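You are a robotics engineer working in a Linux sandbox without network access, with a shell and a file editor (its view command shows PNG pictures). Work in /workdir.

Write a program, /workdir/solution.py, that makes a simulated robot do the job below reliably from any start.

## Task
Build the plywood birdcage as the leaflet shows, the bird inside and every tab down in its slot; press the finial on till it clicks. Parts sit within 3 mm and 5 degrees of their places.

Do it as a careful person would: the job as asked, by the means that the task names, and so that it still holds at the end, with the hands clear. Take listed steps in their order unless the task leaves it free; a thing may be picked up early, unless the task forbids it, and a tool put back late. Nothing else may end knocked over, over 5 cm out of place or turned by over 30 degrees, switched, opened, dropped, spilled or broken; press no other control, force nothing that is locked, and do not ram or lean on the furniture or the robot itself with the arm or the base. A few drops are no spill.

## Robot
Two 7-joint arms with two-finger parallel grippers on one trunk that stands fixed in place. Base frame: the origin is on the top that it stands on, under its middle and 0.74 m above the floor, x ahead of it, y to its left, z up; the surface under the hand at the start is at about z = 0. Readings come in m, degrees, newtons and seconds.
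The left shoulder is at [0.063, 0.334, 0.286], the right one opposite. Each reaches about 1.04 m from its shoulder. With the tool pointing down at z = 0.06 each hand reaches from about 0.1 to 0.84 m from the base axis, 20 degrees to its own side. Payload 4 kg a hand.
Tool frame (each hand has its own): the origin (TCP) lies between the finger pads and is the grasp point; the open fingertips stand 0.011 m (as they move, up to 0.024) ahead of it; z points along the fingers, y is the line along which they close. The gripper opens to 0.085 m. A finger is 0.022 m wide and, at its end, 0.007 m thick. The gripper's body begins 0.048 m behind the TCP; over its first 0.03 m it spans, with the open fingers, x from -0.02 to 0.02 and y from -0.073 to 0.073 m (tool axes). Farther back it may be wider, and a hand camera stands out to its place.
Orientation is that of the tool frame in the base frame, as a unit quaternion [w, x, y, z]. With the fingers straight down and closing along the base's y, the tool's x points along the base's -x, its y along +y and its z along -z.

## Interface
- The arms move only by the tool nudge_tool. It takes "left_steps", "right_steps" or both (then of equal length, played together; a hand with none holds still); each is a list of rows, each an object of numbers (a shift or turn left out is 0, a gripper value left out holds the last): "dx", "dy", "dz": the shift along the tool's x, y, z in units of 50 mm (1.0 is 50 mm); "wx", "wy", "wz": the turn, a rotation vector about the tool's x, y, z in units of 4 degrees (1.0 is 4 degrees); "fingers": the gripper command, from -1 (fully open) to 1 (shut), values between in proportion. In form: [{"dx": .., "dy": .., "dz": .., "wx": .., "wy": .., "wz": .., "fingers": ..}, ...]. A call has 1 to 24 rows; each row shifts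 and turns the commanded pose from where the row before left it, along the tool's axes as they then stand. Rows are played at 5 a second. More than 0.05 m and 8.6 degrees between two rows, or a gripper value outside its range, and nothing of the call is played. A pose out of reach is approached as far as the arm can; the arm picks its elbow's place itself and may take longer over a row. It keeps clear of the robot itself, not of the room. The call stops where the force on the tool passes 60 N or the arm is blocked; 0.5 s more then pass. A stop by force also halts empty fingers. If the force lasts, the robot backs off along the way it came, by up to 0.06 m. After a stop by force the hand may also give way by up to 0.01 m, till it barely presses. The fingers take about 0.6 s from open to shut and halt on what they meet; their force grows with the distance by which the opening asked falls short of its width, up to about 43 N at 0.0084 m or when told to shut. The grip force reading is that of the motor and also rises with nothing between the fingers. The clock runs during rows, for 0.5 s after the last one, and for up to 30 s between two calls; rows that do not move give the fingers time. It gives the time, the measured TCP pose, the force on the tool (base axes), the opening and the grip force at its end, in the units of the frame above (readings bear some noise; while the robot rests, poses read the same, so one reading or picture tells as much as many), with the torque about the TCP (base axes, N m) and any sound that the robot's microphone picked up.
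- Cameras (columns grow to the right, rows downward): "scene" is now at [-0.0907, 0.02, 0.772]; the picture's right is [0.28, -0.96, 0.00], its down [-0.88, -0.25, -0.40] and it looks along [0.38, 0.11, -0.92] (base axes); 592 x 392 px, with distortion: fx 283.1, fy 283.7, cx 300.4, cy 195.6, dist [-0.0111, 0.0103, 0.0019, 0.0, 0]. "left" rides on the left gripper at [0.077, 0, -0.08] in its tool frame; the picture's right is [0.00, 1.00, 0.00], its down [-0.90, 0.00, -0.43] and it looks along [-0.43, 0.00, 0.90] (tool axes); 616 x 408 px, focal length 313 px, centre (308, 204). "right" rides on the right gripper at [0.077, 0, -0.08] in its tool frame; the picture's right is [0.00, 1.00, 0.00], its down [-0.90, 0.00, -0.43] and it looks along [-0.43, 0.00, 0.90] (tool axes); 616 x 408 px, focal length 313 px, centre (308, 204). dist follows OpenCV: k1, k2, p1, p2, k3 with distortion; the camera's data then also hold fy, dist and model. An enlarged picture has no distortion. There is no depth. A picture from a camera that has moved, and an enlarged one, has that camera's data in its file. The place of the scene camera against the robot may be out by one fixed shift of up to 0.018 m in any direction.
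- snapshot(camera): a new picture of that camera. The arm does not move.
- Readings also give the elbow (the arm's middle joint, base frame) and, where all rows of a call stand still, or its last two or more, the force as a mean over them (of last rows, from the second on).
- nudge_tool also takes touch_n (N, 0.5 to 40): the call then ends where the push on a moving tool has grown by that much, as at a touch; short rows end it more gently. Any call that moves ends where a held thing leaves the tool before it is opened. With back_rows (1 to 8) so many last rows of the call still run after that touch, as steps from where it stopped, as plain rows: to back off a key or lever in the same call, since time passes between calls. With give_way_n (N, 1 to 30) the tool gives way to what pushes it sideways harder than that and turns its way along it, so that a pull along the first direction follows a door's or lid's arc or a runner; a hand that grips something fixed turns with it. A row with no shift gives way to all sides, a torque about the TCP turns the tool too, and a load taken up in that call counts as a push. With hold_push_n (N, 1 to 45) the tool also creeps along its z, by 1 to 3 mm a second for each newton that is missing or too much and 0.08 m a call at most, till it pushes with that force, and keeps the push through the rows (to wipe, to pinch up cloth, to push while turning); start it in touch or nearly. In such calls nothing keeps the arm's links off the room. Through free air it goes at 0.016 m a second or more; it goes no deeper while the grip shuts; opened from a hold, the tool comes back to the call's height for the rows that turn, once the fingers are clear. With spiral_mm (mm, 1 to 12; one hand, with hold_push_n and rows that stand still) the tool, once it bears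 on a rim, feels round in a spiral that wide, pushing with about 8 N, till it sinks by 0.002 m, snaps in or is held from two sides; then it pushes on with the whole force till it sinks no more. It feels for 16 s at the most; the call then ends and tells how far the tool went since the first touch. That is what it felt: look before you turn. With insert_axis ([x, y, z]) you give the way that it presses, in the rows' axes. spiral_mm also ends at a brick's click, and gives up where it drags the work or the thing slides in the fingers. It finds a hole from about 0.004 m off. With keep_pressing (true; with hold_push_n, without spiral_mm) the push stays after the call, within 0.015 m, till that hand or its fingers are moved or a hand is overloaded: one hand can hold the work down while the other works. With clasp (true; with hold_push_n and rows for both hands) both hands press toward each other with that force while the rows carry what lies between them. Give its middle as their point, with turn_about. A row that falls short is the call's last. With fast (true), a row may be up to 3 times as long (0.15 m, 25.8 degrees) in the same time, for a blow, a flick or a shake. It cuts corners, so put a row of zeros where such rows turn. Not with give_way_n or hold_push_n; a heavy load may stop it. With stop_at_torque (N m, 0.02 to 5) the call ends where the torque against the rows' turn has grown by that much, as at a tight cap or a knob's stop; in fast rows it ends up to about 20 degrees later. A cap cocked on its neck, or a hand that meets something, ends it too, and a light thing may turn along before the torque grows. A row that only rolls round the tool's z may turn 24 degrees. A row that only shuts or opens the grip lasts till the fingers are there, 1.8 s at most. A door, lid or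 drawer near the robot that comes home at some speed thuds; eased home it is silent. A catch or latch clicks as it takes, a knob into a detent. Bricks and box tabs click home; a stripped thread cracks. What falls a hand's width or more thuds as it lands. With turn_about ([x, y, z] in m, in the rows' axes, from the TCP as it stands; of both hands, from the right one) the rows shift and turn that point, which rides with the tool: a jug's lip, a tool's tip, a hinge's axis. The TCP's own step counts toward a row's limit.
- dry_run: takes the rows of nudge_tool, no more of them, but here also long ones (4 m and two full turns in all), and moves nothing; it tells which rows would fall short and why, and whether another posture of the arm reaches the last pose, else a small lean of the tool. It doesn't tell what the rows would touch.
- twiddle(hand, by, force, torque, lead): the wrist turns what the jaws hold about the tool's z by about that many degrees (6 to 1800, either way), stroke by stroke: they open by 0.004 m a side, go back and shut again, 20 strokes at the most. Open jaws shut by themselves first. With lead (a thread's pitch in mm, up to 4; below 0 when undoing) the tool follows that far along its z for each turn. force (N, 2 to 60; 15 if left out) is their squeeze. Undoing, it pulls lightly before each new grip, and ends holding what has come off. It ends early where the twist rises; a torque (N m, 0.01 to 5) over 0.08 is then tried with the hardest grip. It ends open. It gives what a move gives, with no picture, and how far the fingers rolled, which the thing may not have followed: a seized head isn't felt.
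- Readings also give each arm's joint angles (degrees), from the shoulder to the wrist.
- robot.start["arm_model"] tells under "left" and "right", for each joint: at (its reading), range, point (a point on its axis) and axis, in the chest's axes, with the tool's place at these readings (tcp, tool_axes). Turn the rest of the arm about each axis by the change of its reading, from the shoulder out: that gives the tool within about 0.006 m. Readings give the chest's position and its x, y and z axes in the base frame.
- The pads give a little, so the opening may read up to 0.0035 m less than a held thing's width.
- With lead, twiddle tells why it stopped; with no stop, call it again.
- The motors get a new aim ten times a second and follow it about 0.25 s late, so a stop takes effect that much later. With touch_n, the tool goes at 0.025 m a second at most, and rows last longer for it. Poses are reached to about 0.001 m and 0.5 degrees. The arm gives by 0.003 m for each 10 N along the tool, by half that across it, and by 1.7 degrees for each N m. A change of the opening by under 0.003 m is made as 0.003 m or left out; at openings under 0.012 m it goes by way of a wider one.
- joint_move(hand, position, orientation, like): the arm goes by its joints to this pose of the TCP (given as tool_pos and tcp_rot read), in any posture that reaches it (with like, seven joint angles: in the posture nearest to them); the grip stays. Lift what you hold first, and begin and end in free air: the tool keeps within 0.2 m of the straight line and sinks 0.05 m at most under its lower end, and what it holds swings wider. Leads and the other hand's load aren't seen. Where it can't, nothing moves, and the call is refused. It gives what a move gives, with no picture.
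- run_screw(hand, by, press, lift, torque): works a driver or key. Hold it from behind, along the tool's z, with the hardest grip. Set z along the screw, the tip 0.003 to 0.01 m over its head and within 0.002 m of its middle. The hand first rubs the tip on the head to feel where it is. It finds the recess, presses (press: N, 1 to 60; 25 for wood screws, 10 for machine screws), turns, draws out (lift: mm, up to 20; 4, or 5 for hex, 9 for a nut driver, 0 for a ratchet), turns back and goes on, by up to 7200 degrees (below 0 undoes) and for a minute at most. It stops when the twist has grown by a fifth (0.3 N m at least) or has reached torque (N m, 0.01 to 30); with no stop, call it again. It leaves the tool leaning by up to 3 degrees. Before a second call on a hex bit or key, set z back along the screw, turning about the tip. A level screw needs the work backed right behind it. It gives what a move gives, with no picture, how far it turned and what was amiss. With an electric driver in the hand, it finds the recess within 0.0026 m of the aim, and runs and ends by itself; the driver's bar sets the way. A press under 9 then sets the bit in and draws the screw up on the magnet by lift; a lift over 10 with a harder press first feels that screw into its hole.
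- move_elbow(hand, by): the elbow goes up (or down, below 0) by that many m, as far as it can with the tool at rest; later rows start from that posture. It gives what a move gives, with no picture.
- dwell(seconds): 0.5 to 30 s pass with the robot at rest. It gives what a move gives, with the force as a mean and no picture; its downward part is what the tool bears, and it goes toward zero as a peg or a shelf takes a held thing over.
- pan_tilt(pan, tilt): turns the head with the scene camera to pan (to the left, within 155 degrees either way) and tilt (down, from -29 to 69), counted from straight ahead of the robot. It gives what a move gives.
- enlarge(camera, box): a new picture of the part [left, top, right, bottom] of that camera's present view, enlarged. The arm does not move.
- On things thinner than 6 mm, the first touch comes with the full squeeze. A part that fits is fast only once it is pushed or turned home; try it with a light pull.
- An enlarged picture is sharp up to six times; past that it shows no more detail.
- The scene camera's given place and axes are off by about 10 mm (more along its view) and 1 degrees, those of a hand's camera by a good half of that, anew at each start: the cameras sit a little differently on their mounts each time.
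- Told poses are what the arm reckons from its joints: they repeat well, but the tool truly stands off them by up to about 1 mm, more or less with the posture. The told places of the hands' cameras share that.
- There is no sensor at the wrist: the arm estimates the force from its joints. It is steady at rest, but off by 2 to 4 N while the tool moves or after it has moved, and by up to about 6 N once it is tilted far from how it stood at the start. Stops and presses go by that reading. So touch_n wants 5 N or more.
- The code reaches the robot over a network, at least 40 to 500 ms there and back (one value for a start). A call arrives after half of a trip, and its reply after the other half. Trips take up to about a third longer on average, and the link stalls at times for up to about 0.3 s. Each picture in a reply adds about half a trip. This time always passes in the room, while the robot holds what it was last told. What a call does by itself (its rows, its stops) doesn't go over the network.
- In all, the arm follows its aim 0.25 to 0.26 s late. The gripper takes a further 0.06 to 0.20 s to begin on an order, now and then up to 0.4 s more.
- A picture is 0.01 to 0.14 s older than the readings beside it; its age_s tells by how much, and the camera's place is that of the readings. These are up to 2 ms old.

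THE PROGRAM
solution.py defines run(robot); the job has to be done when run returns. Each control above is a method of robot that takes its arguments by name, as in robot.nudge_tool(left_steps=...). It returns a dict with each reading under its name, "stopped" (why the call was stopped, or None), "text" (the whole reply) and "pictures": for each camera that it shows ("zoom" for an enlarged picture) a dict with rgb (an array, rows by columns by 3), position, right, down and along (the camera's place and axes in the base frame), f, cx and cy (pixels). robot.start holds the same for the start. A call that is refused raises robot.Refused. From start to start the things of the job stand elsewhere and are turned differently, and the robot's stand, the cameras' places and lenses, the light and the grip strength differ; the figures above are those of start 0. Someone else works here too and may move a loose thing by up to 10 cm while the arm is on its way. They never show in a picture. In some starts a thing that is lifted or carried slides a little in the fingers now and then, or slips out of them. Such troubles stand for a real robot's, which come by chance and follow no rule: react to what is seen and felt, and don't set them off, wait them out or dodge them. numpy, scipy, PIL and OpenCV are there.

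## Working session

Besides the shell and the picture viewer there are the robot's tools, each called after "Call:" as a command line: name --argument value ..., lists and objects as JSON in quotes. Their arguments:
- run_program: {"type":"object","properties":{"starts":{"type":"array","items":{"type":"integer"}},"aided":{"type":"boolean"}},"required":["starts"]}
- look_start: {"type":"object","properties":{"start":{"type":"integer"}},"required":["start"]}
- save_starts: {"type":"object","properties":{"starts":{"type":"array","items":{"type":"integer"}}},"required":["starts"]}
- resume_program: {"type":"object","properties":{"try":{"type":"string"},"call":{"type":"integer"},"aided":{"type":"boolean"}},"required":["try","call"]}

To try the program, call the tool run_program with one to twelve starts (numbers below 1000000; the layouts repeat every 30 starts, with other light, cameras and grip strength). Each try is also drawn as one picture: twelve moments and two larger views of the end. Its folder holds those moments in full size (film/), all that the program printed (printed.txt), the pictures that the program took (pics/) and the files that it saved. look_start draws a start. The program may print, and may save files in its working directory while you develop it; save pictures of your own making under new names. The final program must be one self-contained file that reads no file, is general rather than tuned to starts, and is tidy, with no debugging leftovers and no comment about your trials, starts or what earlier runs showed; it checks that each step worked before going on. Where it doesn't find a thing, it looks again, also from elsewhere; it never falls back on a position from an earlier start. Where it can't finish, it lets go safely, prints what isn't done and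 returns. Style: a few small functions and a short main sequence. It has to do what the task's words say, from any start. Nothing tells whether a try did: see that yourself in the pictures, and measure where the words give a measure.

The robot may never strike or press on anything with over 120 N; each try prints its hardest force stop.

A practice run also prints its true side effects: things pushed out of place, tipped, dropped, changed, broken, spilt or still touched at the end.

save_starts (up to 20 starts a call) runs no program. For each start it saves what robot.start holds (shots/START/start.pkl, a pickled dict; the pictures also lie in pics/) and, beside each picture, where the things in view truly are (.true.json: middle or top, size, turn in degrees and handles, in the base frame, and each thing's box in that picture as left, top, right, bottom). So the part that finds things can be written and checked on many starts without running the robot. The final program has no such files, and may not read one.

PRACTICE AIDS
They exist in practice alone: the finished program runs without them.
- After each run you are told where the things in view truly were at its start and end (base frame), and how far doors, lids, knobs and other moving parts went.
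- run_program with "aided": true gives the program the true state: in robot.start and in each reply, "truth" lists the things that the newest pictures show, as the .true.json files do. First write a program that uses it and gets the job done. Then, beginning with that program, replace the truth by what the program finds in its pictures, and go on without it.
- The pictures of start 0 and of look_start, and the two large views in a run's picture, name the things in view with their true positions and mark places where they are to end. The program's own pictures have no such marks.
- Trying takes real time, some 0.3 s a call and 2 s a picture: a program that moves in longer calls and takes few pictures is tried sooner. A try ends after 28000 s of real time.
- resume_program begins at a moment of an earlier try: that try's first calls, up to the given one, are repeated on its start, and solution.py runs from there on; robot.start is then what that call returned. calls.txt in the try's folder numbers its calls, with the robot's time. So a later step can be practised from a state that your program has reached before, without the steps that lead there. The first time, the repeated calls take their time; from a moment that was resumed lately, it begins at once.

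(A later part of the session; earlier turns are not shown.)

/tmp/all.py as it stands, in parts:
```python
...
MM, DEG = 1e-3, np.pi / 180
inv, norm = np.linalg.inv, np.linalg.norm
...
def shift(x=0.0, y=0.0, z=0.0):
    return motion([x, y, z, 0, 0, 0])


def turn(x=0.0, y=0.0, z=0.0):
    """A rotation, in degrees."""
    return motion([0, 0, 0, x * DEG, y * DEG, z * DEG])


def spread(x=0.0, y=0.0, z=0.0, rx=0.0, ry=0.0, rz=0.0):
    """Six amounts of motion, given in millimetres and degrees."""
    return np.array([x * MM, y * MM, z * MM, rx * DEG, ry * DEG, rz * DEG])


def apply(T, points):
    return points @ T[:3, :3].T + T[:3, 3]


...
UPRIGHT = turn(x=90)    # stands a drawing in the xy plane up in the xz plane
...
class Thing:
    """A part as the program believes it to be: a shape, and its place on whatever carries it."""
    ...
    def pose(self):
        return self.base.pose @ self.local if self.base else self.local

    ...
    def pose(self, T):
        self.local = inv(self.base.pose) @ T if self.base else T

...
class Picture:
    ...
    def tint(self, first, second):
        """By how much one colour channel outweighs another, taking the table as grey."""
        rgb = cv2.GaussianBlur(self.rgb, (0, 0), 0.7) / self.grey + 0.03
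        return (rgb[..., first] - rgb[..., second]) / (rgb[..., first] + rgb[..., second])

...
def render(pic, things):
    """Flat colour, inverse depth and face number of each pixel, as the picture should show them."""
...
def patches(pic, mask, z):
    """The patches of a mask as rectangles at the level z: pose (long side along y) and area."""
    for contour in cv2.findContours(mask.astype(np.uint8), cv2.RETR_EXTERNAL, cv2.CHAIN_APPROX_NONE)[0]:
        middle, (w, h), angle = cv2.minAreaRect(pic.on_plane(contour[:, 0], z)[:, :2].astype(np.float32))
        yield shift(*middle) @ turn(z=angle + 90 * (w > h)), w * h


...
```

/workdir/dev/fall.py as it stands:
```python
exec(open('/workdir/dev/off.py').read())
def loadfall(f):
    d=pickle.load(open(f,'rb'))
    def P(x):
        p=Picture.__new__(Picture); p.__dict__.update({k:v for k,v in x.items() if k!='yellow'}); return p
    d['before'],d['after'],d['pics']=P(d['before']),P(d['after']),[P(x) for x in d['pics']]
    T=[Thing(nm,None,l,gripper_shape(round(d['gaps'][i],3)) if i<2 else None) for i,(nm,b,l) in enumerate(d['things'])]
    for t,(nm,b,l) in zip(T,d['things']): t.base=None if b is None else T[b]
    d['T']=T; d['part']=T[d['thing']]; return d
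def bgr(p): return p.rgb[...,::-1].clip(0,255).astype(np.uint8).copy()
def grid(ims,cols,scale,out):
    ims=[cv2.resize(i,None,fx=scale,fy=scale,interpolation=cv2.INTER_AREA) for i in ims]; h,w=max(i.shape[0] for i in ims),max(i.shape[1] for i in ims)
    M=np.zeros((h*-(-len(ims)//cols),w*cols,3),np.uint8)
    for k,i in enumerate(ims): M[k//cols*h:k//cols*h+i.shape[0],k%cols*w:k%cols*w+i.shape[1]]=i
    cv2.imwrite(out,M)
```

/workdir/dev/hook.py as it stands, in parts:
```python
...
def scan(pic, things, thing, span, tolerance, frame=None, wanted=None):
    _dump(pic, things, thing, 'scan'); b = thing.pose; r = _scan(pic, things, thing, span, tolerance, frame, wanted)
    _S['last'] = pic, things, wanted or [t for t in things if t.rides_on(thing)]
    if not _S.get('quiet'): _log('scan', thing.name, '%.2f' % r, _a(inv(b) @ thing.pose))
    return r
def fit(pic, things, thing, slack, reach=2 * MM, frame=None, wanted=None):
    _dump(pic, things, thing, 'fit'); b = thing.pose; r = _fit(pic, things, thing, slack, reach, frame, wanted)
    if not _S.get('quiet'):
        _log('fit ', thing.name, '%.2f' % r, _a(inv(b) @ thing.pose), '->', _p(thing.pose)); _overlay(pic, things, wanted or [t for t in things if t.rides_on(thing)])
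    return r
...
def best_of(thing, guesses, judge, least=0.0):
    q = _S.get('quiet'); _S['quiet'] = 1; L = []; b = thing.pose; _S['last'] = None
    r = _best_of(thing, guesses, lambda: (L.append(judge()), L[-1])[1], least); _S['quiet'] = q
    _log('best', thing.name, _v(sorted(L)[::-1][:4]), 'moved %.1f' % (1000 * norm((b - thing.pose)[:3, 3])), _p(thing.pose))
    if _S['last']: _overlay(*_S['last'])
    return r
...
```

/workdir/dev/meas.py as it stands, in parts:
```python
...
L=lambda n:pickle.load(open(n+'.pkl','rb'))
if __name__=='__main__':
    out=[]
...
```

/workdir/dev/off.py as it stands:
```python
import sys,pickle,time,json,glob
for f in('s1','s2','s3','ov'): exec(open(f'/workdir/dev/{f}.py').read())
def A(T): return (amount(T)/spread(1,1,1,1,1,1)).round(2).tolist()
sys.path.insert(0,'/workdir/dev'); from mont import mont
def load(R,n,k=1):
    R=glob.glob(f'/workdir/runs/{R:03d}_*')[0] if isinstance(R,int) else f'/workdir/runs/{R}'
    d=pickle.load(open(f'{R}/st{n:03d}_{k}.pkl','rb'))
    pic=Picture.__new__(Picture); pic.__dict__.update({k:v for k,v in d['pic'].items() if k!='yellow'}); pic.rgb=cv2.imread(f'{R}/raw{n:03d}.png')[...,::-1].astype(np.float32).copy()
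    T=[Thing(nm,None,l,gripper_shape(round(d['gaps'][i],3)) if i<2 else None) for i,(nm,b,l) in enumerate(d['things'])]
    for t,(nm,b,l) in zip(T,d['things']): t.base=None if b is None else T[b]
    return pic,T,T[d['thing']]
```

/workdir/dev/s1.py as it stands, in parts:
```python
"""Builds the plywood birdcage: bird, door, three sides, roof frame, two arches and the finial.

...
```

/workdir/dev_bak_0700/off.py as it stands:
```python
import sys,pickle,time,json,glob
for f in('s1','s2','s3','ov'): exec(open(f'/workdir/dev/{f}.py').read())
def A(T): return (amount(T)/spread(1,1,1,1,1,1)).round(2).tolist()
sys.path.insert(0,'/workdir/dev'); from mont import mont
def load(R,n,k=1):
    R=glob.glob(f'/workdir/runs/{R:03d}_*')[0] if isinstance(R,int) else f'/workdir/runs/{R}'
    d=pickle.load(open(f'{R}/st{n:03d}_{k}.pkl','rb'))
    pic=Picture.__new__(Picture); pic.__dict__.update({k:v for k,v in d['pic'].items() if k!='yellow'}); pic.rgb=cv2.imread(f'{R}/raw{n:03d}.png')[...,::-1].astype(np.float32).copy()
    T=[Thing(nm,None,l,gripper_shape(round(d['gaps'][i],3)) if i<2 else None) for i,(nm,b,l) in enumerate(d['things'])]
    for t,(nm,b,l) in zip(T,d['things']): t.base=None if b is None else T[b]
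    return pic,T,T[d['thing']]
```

View /tmp/a.png

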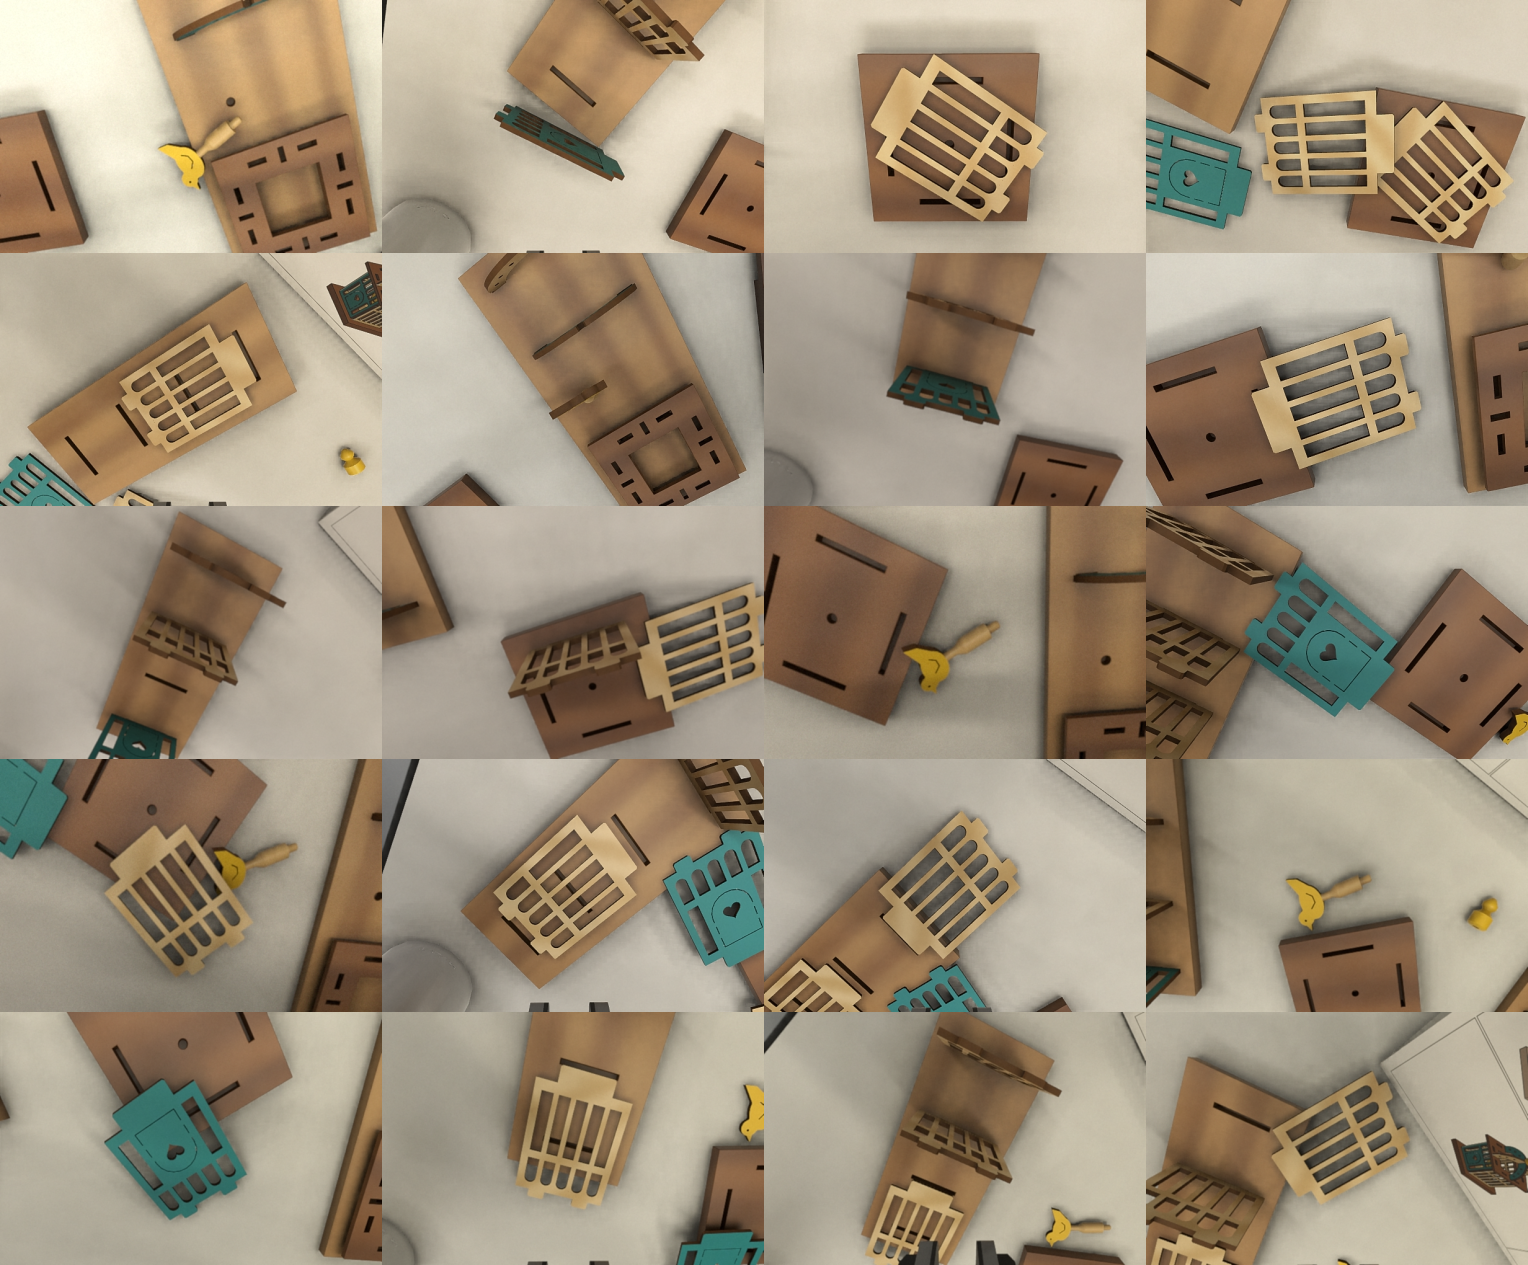

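View /tmp/b.png

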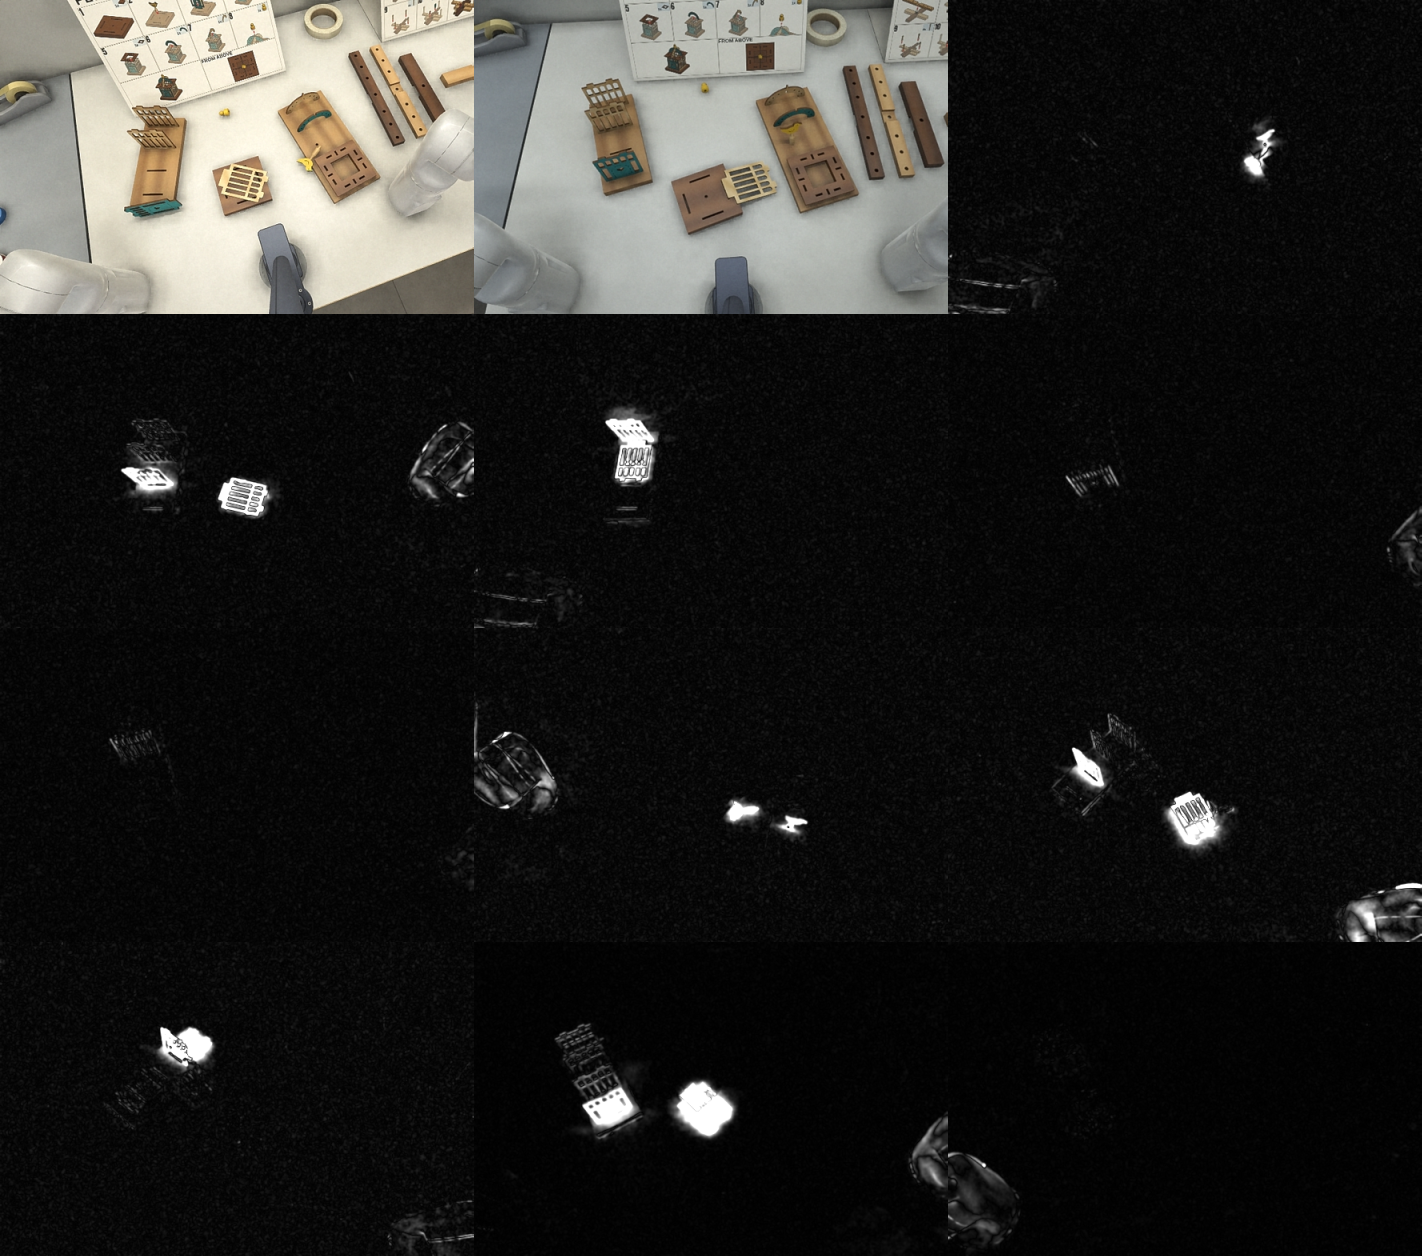

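```bash
cd /workdir && cat > dev/t20.py <<'E'
exec(open('/workdir/dev/fall.py').read())
def middle(thing): return apply(thing.pose, (thing.shape.low + thing.shape.high) / 2)
def changes(pic,before,home):
    changed = np.abs(cv2.GaussianBlur(pic.rgb - before.rgb, (0, 0), 1)).max(2) > 0.15 * pic.grey.mean()
    changed &= cv2.dilate(render(pic, [home])[1], np.ones((7, 7))) == 0
    changed = cv2.morphologyEx(cv2.morphologyEx(changed.astype(np.uint8), cv2.MORPH_OPEN, np.ones((2, 2))), cv2.MORPH_CLOSE, np.ones((7, 7)))
    return sorted([(round(a*1e6),T[:2,3].round(3)) for T,a in patches(pic,changed,0.015) if a>200e-6],key=lambda p:-p[0])
def rests(part, place, tilts):
    flat = np.eye(4) if part.name == "roof frame" else inv(UPRIGHT)
    centred = flat @ shift(*-(part.shape.low + part.shape.high) / 2)
    for yaw, (a, b), face in product(range(0, 360, 15), tilts, (0, 180) if part.name == "bird" else (0,)):
        T = turn(z=yaw) @ turn(x=a, y=b) @ turn(y=face) @ centred
        yield shift(*place) @ shift(z=-apply(T, part.shape.point)[:, 2].min()) @ T
def search(pic,T,part,place):
    def judge():
        c=scan(pic,[part],part,spread(27,27,rz=7),3*MM,shift(*middle(part)))
        if c<0.3: return 0
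        for reach in (5*MM,2*MM): s=fit(pic,T,part,spread(10,10,10,8,8,8),reach,shift(*middle(part)))
        L.append((round(s,2),round(float(c),2))); return s
    for tilts in ([(0,0)],[(18,0),(-18,0),(0,18),(0,-18)],[(s*a,0)[::o] for a in (38,55,70,85) for s in (1,-1) for o in (1,-1)]):
        L=[]; t0=time.time(); r=best_of(part,list(rests(part,place,tilts)),judge,0.3)
        print('    ',len(tilts),'%.2f'%r,len(L),sorted(L)[::-1][:3],middle(part).round(4),'tilt %.0f'%np.degrees(np.arccos(part.pose[2,2])),'%.1fs'%(time.time()-t0),flush=True)
        if r>0.75: break
if __name__=='__main__':
  F=sorted(glob.glob('/workdir/runs/034_*/fall[0-4].pkl')+glob.glob('/workdir/runs/035_*/fall*.pkl'))[int(sys.argv[1])::2]
  for f in F:
    d=loadfall(f); part=d['part']; T=d['T']
    ch=changes(d['after'],d['before'],Thing(part.name,None,d['home']))
    print(f[14:],part.name,d['truth'][0]['centre'],d['truth'][0]['tilt'],ch[:3])
    c=np.array(d['truth'][0]['centre']); near=[p for a,p in ch if norm(p-c[:2])<.05]
    if near: search(d['pics'][0],T,part,np.r_[near[0],0.009])
E
(timeout 560 python3 dev/t20.py 0 > /tmp/o0.txt 2>&1 & timeout 560 python3 dev/t20.py 1 > /tmp/o1.txt 2>&1; wait); cat /tmp/o0.txt /tmp/o1.txt | sed 's/np.float64//g; s/array//g' | cut -c1-200
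```

```text
034_start10/fall0.pkl bird [0.224, -0.146, 0.019] 99 [(4255, ([ 0.209, -0.139]))]
     1 0.00 15 [(0.0, 0.54), (0.0, 0.48), (0.0, 0.46)] [-1.0012  0.      0.0255] tilt 0 2.6s
     4 0.00 61 [(0.0, 0.56), (0.0, 0.53), (0.0, 0.52)] [-1.0012  0.      0.0255] tilt 0 10.2s
     16 0.40 412 [((0.4), 0.48), (0.0, 0.57), (0.0, 0.56)] [ 0.1822 -0.1649  0.0434] tilt 4 47.2s
034_start10/fall2.pkl side [0.215, 0.03, 0.02] 90 [(9529, ([0.212, 0.028])), (1255, ([ 0.097, -0.499])), (786, ([ 0.088, -0.381]))]
     1 0.00 10 [((0.26), 0.32), ((0.18), 0.36), ((0.14), 0.54)] [-1.     0.     0.042] tilt 0 2.3s
     4 0.76 32 [((0.76), 0.38), ((0.56), 0.39), ((0.5), 0.5)] [0.2274 0.0526 0.0064] tilt 54 9.9s
034_start10/fall4.pkl side [0.374, 0.199, 0.02] 90 [(8897, ([0.365, 0.192]))]
     1 0.00 6 [((0.24), 0.34), ((0.14), 0.34), (0.0, 0.49)] [-1.     0.     0.042] tilt 0 1.8s
     4 0.54 17 [((0.54), 0.41), ((0.47), 0.47), ((0.44), 0.45)] [0.383  0.1896 0.0396] tilt 83 7.7s
     16 0.65 98 [((0.65), 0.47), ((0.62), 0.33), ((0.6), 0.44)] [0.3754 0.1927 0.0416] tilt 79 35.1s
034_start22/fall1.pkl door [0.275, 0.213, 0.06] 0 []
034_start22/fall3.pkl side [0.391, 0.243, 0.06] 0 []
034_start3/fall0.pkl bird [0.245, -0.068, 0.01] 81 [(5623, ([0.145, 0.407])), (3920, ([ 0.231, -0.066])), (1077, ([0.078, 0.462]))]
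     1 0.00 5 [(0.0, 0.45), (0.0, 0.44), (0.0, 0.38)] [-1.0012  0.      0.0255] tilt 0 2.2s
     4 0.00 23 [(0.0, 0.5), (0.0, 0.48), (0.0, 0.47)] [-1.0012  0.      0.0255] tilt 0 8.9s
     16 0.00 101 [(0.0, 0.46), (0.0, 0.46), (0.0, 0.44)] [-1.0012  0.      0.0255] tilt 0 34.6s
034_start3/fall2.pkl side [0.206, -0.016, 0.02] 90 [(14253, ([ 0.202, -0.022])), (13364, ([ 0.151, -0.446])), (1401, ([ 0.219, -0.497]))]
     1 0.00 4 [(0.0, 0.45), (0.0, 0.36), (0.0, 0.35)] [-1.     0.     0.042] tilt 0 1.6s
     4 0.00 11 [(0.0, 0.48), (0.0, 0.45), (0.0, 0.42)] [-1.     0.     0.042] tilt 0 6.4s
     16 0.55 72 [((0.55), 0.32), (0.0, 0.57), (0.0, 0.55)] [ 0.2335 -0.0344  0.0446] tilt 90 25.3s
034_start3/fall4.pkl side [0.381, 0.192, 0.013] 102 [(7664, ([0.387, 0.167])), (245, ([0.325, 0.244])), (203, ([ 0.152, -0.509]))]
     1 0.00 3 [(0.0, 0.38), (0.0, 0.38), (0.0, 0.37)] [-1.     0.     0.042] tilt 0 1.5s
     4 0.00 10 [(0.0, 0.43), (0.0, 0.41), (0.0, 0.37)] [-1.     0.     0.042] tilt 0 6.4s
     16 0.00 57 [(0.0, 0.6), (0.0, 0.47), (0.0, 0.46)] [-1.     0.     0.042] tilt 0 26.0s
034_start4/fall1.pkl door [0.279, 0.05, 0.018] 107 [(13117, ([0.277, 0.05 ])), (2958, ([0.263, 0.224])), (903, ([ 0.094, -0.392]))]
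     1 0.00 0 [] [-1.     0.     0.042] tilt 0 1.4s
     4 0.00 0 [] [-1.     0.     0.042] tilt 0 5.7s
     16 0.44 26 [((0.44), 0.45), ((0.43), 0.31), ((0.41), 0.32)] [0.2774 0.0593 0.1223] tilt 163 23.9s
034_start4/fall3.pkl side [0.391, 0.293, 0.06] 0 [(215, ([0.2  , 0.444]))]
035_start0/fall5.pkl roof frame [0.353, 0.055, 0.018] 168 [(18275, ([0.345, 0.049])), (2696, ([ 0.398, -0.08 ])), (1484, ([ 0.275, -0.056]))]
     1 0.72 2 [((0.72), 0.32), ((0.72), 0.31)] [0.3533 0.0548 0.019 ] tilt 12 1.6s
     4 0.74 3 [((0.74), 0.34), ((0.74), 0.33), ((0.74), 0.31)] [0.3531 0.0549 0.0183] tilt 13 5.5s
     16 0.73 38 [((0.73), 0.3), ((0.61), 0.3), ((0.5), 0.33)] [0.3533 0.0548 0.0192] tilt 12 25.9s
035_start0/fall7.pkl spiked arch [0.521, -0.05, 0.013] 112 [(820, ([ 0.494, -0.061])), (328, ([ 0.521, -0.023]))]
     1 0.00 0 [] [-1.     0.     0.026] tilt 0 1.0s
     4 0.00 0 [] [-1.     0.     0.026] tilt 0 3.9s
     16 0.59 26 [((0.59), 0.36), ((0.59), 0.35), ((0.58), 0.37)] [ 0.5244 -0.0478  0.049 ] tilt 84 19.7s
035_start11/fall5.pkl roof frame [0.206, -0.149, 0.025] 0 [(3258, ([ 0.287, -0.17 ])), (1207, ([ 0.205, -0.155]))]
     1 0.00 0 [] [-1.     0.     0.003] tilt 0 1.3s
     4 0.00 0 [] [-1.     0.     0.003] tilt 0 5.1s
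     16 0.64 17 [((0.64), 0.31), ((0.64), 0.3), ((0.54), 0.35)] [ 0.1866 -0.1215  0.0937] tilt 68 22.6s
035_start11/fall7.pkl spiked arch [0.292, -0.144, 0.016] 90 [(6025, ([ 0.29, -0.14])), (1571, ([ 0.399, -0.162]))]
     1 0.00 0 [] [-1.     0.     0.026] tilt 0 1.0s
     4 0.00 3 [((0.29), 0.3), ((0.23), 0.32), (0.0, 0.32)] [-1.     0.     0.026] tilt 0 4.4s
     16 1.00 66 [((1.0), 0.54), ((0.62), 0.41), ((0.59), 0.4)] [ 0.2603 -0.1524  0.0264] tilt 19 23.9s
035_start14/fall7.pkl spiked arch [0.239, -0.136, 0.03] 90 [(7342, ([ 0.246, -0.143]))]
     1 0.00 3 [(0.0, 0.36), (0.0, 0.35), (0.0, 0.31)] [-1.     0.     0.026] tilt 0 1.1s
     4 0.83 12 [((0.83), 0.36), ((0.44), 0.31), ((0.19), 0.3)] [ 0.2394 -0.1383  0.0204] tilt 91 5.6s
034_start10/fall1.pkl door [0.216, 0.233, 0.039] 90 [(8289, ([0.216, 0.238])), (1238, ([ 0.096, -0.498])), (375, ([ 0.076, -0.386]))]
     1 0.00 0 [] [-1.     0.     0.042] tilt 0 1.5s
     4 0.00 0 [] [-1.     0.     0.042] tilt 0 5.7s
     16 0.95 37 [((0.95), 0.59), ((0.93), 0.46), ((0.84), 0.54)] [0.217  0.2329 0.0387] tilt 90 25.2s
034_start10/fall3.pkl side [0.222, 0.125, 0.015] 103 [(33200, ([0.197, 0.177])), (2181, ([ 0.165, -0.454])), (1960, ([ 0.09, -0.38]))]
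034_start22/fall0.pkl bird [0.336, -0.144, 0.042] 14 []
034_start22/fall2.pkl side [0.246, -0.045, 0.013] 101 [(11185, ([ 0.236, -0.049])), (280, ([0.333, 0.182]))]
     1 0.56 6 [((0.56), 0.49), ((0.55), 0.44), ((0.27), 0.32)] [ 0.2452 -0.0456  0.0136] tilt 95 2.3s
     4 0.59 13 [((0.59), 0.3), ((0.58), 0.32), ((0.57), 0.32)] [ 0.2453 -0.0455  0.0139] tilt 94 7.9s
     16 0.84 86 [((0.84), 0.33), ((0.6), 0.34), ((0.56), 0.31)] [ 0.2294 -0.0334  0.051 ] tilt 88 31.4s
034_start22/fall4.pkl side [0.258, 0.057, 0.06] 0 [(7258, ([0.164, 0.421])), (6960, ([0.272, 0.056])), (1775, ([0.092, 0.393]))]
     1 0.00 0 [] [-1.     0.     0.042] tilt 0 1.3s
     4 0.00 0 [] [-1.     0.     0.042] tilt 0 5.3s
     16 0.00 34 [(0.0, 0.68), (0.0, 0.64), (0.0, 0.55)] [-1.     0.     0.042] tilt 0 22.9s
034_start3/fall1.pkl door [0.273, 0.13, 0.02] 90 [(13694, ([0.264, 0.127])), (5422, ([ 0.127, -0.457])), (2204, ([0.143, 0.27 ]))]
     1 0.00 0 [] [-1.     0.     0.042] tilt 0 1.3s
     4 0.00 0 [] [-1.     0.     0.042] tilt 0 5.3s
     16 0.50 13 [((0.5), 0.39), ((0.46), 0.33), ((0.42), 0.38)] [0.2417 0.1369 0.045 ] tilt 95 22.5s
034_start3/fall3.pkl side [0.214, 0.254, 0.02] 90 [(9833, ([0.212, 0.249]))]
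     1 0.00 7 [(0.0, 0.47), (0.0, 0.44), (0.0, 0.42)] [-1.     0.     0.042] tilt 0 1.8s
     4 0.92 26 [((0.92), 0.49), ((0.92), 0.47), ((0.92), 0.47)] [0.2119 0.2641 0.0279] tilt 72 7.1s
034_start4/fall0.pkl bird [0.421, 0.124, 0.006] 94 [(3362, ([0.403, 0.117]))]
     1 0.68 15 [((0.68), 0.31), ((0.66), 0.31), ((0.55), 0.5)] [0.4223 0.1237 0.0097] tilt 95 3.9s
     4 0.70 64 [((0.7), 0.56), ((0.67), 0.38), ((0.67), 0.31)] [0.4225 0.1238 0.0105] tilt 95 16.9s
     16 0.70 273 [((0.7), 0.52), ((0.67), 0.44), ((0.65), 0.31)] [0.4226 0.1237 0.0113] tilt 95 72.5s
034_start4/fall2.pkl side [0.285, 0.243, 0.02] 90 [(11780, ([0.275, 0.233])), (1588, ([0.192, 0.445])), (1282, ([0.177, 0.468]))]
     1 0.00 6 [(0.0, 0.47), (0.0, 0.42), (0.0, 0.39)] [-1.     0.     0.042] tilt 0 1.7s
     4 0.53 15 [((0.53), 0.4), ((0.46), 0.44), ((0.44), 0.32)] [0.2919 0.246  0.0221] tilt 115 6.7s
     16 0.59 85 [((0.59), 0.42), ((0.55), 0.36), ((0.55), 0.3)] [0.2518 0.2594 0.0463] tilt 80 28.1s
034_start4/fall4.pkl side [0.491, 0.251, 0.014] 97 [(12902, ([0.475, 0.24 ])), (291, ([0.197, 0.444]))]
     1 0.54 4 [((0.54), 0.49), ((0.31), 0.35), ((0.28), 0.44)] [0.5062 0.2489 0.0241] tilt 96 1.8s
     4 0.72 15 [((0.72), 0.39), ((0.57), 0.38), ((0.42), 0.3)] [0.4931 0.2514 0.0201] tilt 97 7.3s
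     16 0.63 62 [((0.63), 0.39), ((0.63), 0.31), ((0.6), 0.32)] [0.4623 0.2756 0.0081] tilt 116 27.3s
035_start0/fall6.pkl slotted arch [0.464, -0.065, 0.016] 90 [(2734, ([ 0.472, -0.05 ])), (1049, ([ 0.431, -0.072]))]
     1 0.00 0 [] [-1.      0.      0.0214] tilt 0 1.0s
     4 0.00 0 [] [-1.      0.      0.0214] tilt 0 4.1s
     16 0.35 17 [((0.35), 0.31), ((0.29), 0.31), ((0.26), 0.3)] [ 0.4978 -0.0298  0.0591] tilt 89 17.2s
035_start11/fall0.pkl bird [0.334, -0.134, 0.02] 94 [(2164, ([ 0.353, -0.132])), (1931, ([0.164, 0.494])), (1031, ([0.08 , 0.414]))]
     1 0.00 3 [(0.0, 0.32), (0.0, 0.32), (0.0, 0.31)] [-1.0012  0.      0.0255] tilt 0 1.8s
     4 0.00 4 [(0.0, 0.32), (0.0, 0.31), (0.0, 0.31)] [-1.0012  0.      0.0255] tilt 0 7.5s
     16 0.00 120 [(0.0, 0.51), (0.0, 0.49), (0.0, 0.45)] [-1.0012  0.      0.0255] tilt 0 32.5s
035_start11/fall6.pkl slotted arch [0.248, -0.178, 0.029] 72 [(7271, ([ 0.244, -0.18 ])), (648, ([ 0.344, -0.162])), (253, ([0.139, 0.524]))]
     1 0.00 0 [] [-1.      0.      0.0214] tilt 0 1.0s
     4 0.00 0 [] [-1.      0.      0.0214] tilt 0 3.9s
     16 0.36 3 [((0.36), 0.31), ((0.16), 0.32), (0.0, 0.3)] [ 0.2222 -0.201   0.0374] tilt 6 16.7s
035_start14/fall0.pkl bird [0.294, -0.085, 0.015] 110 [(3895, ([ 0.281, -0.084])), (795, ([0.177, 0.442])), (501, ([0.08 , 0.431]))]
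     1 0.00 11 [(0.0, 0.51), (0.0, 0.45), (0.0, 0.43)] [-1.0012  0.      0.0255] tilt 0 2.2s
     4 0.52 57 [((0.52), 0.3), ((0.33), 0.33), ((0.19), 0.32)] [ 0.2829 -0.0997  0.0246] tilt 106 10.3s
     16 0.81 353 [((0.81), 0.3), ((0.8), 0.45), ((0.79), 0.31)] [ 0.2772 -0.108   0.0344] tilt 99 49.2s
```

```bash
cd /workdir && python3 - <<'E'
exec(open('/workdir/dev/fall.py').read())
F=sorted(glob.glob('/workdir/runs/034_*/fall[2-4].pkl'))+sorted(glob.glob('/workdir/runs/035_*/fall[057].pkl'))
F=[F[i] for i in (0,2,3,6,7,8,9,11,12,13,14,16,17,18)]
ims=[]
for f in F:
    d=loadfall(f); p=d['pics'][0]
    rg,gb=p.tint(0,1),p.tint(1,2); L=np.log(p.rgb.mean(2)/p.grey.mean())
    v=lambda x,lo,hi: cv2.applyColorMap(((x-lo)/(hi-lo)*255).clip(0,255).astype(np.uint8),cv2.COLORMAP_TURBO)
    ims+= [bgr(p),v(rg/np.maximum(gb,.03),0,1.2)*(gb>.05)[...,None].astype(np.uint8)]
grid(ims,6,0.45,'/tmp/a.png')
E
```

```text
<stdin>:7: RuntimeWarning: divide by zero encountered in log
```

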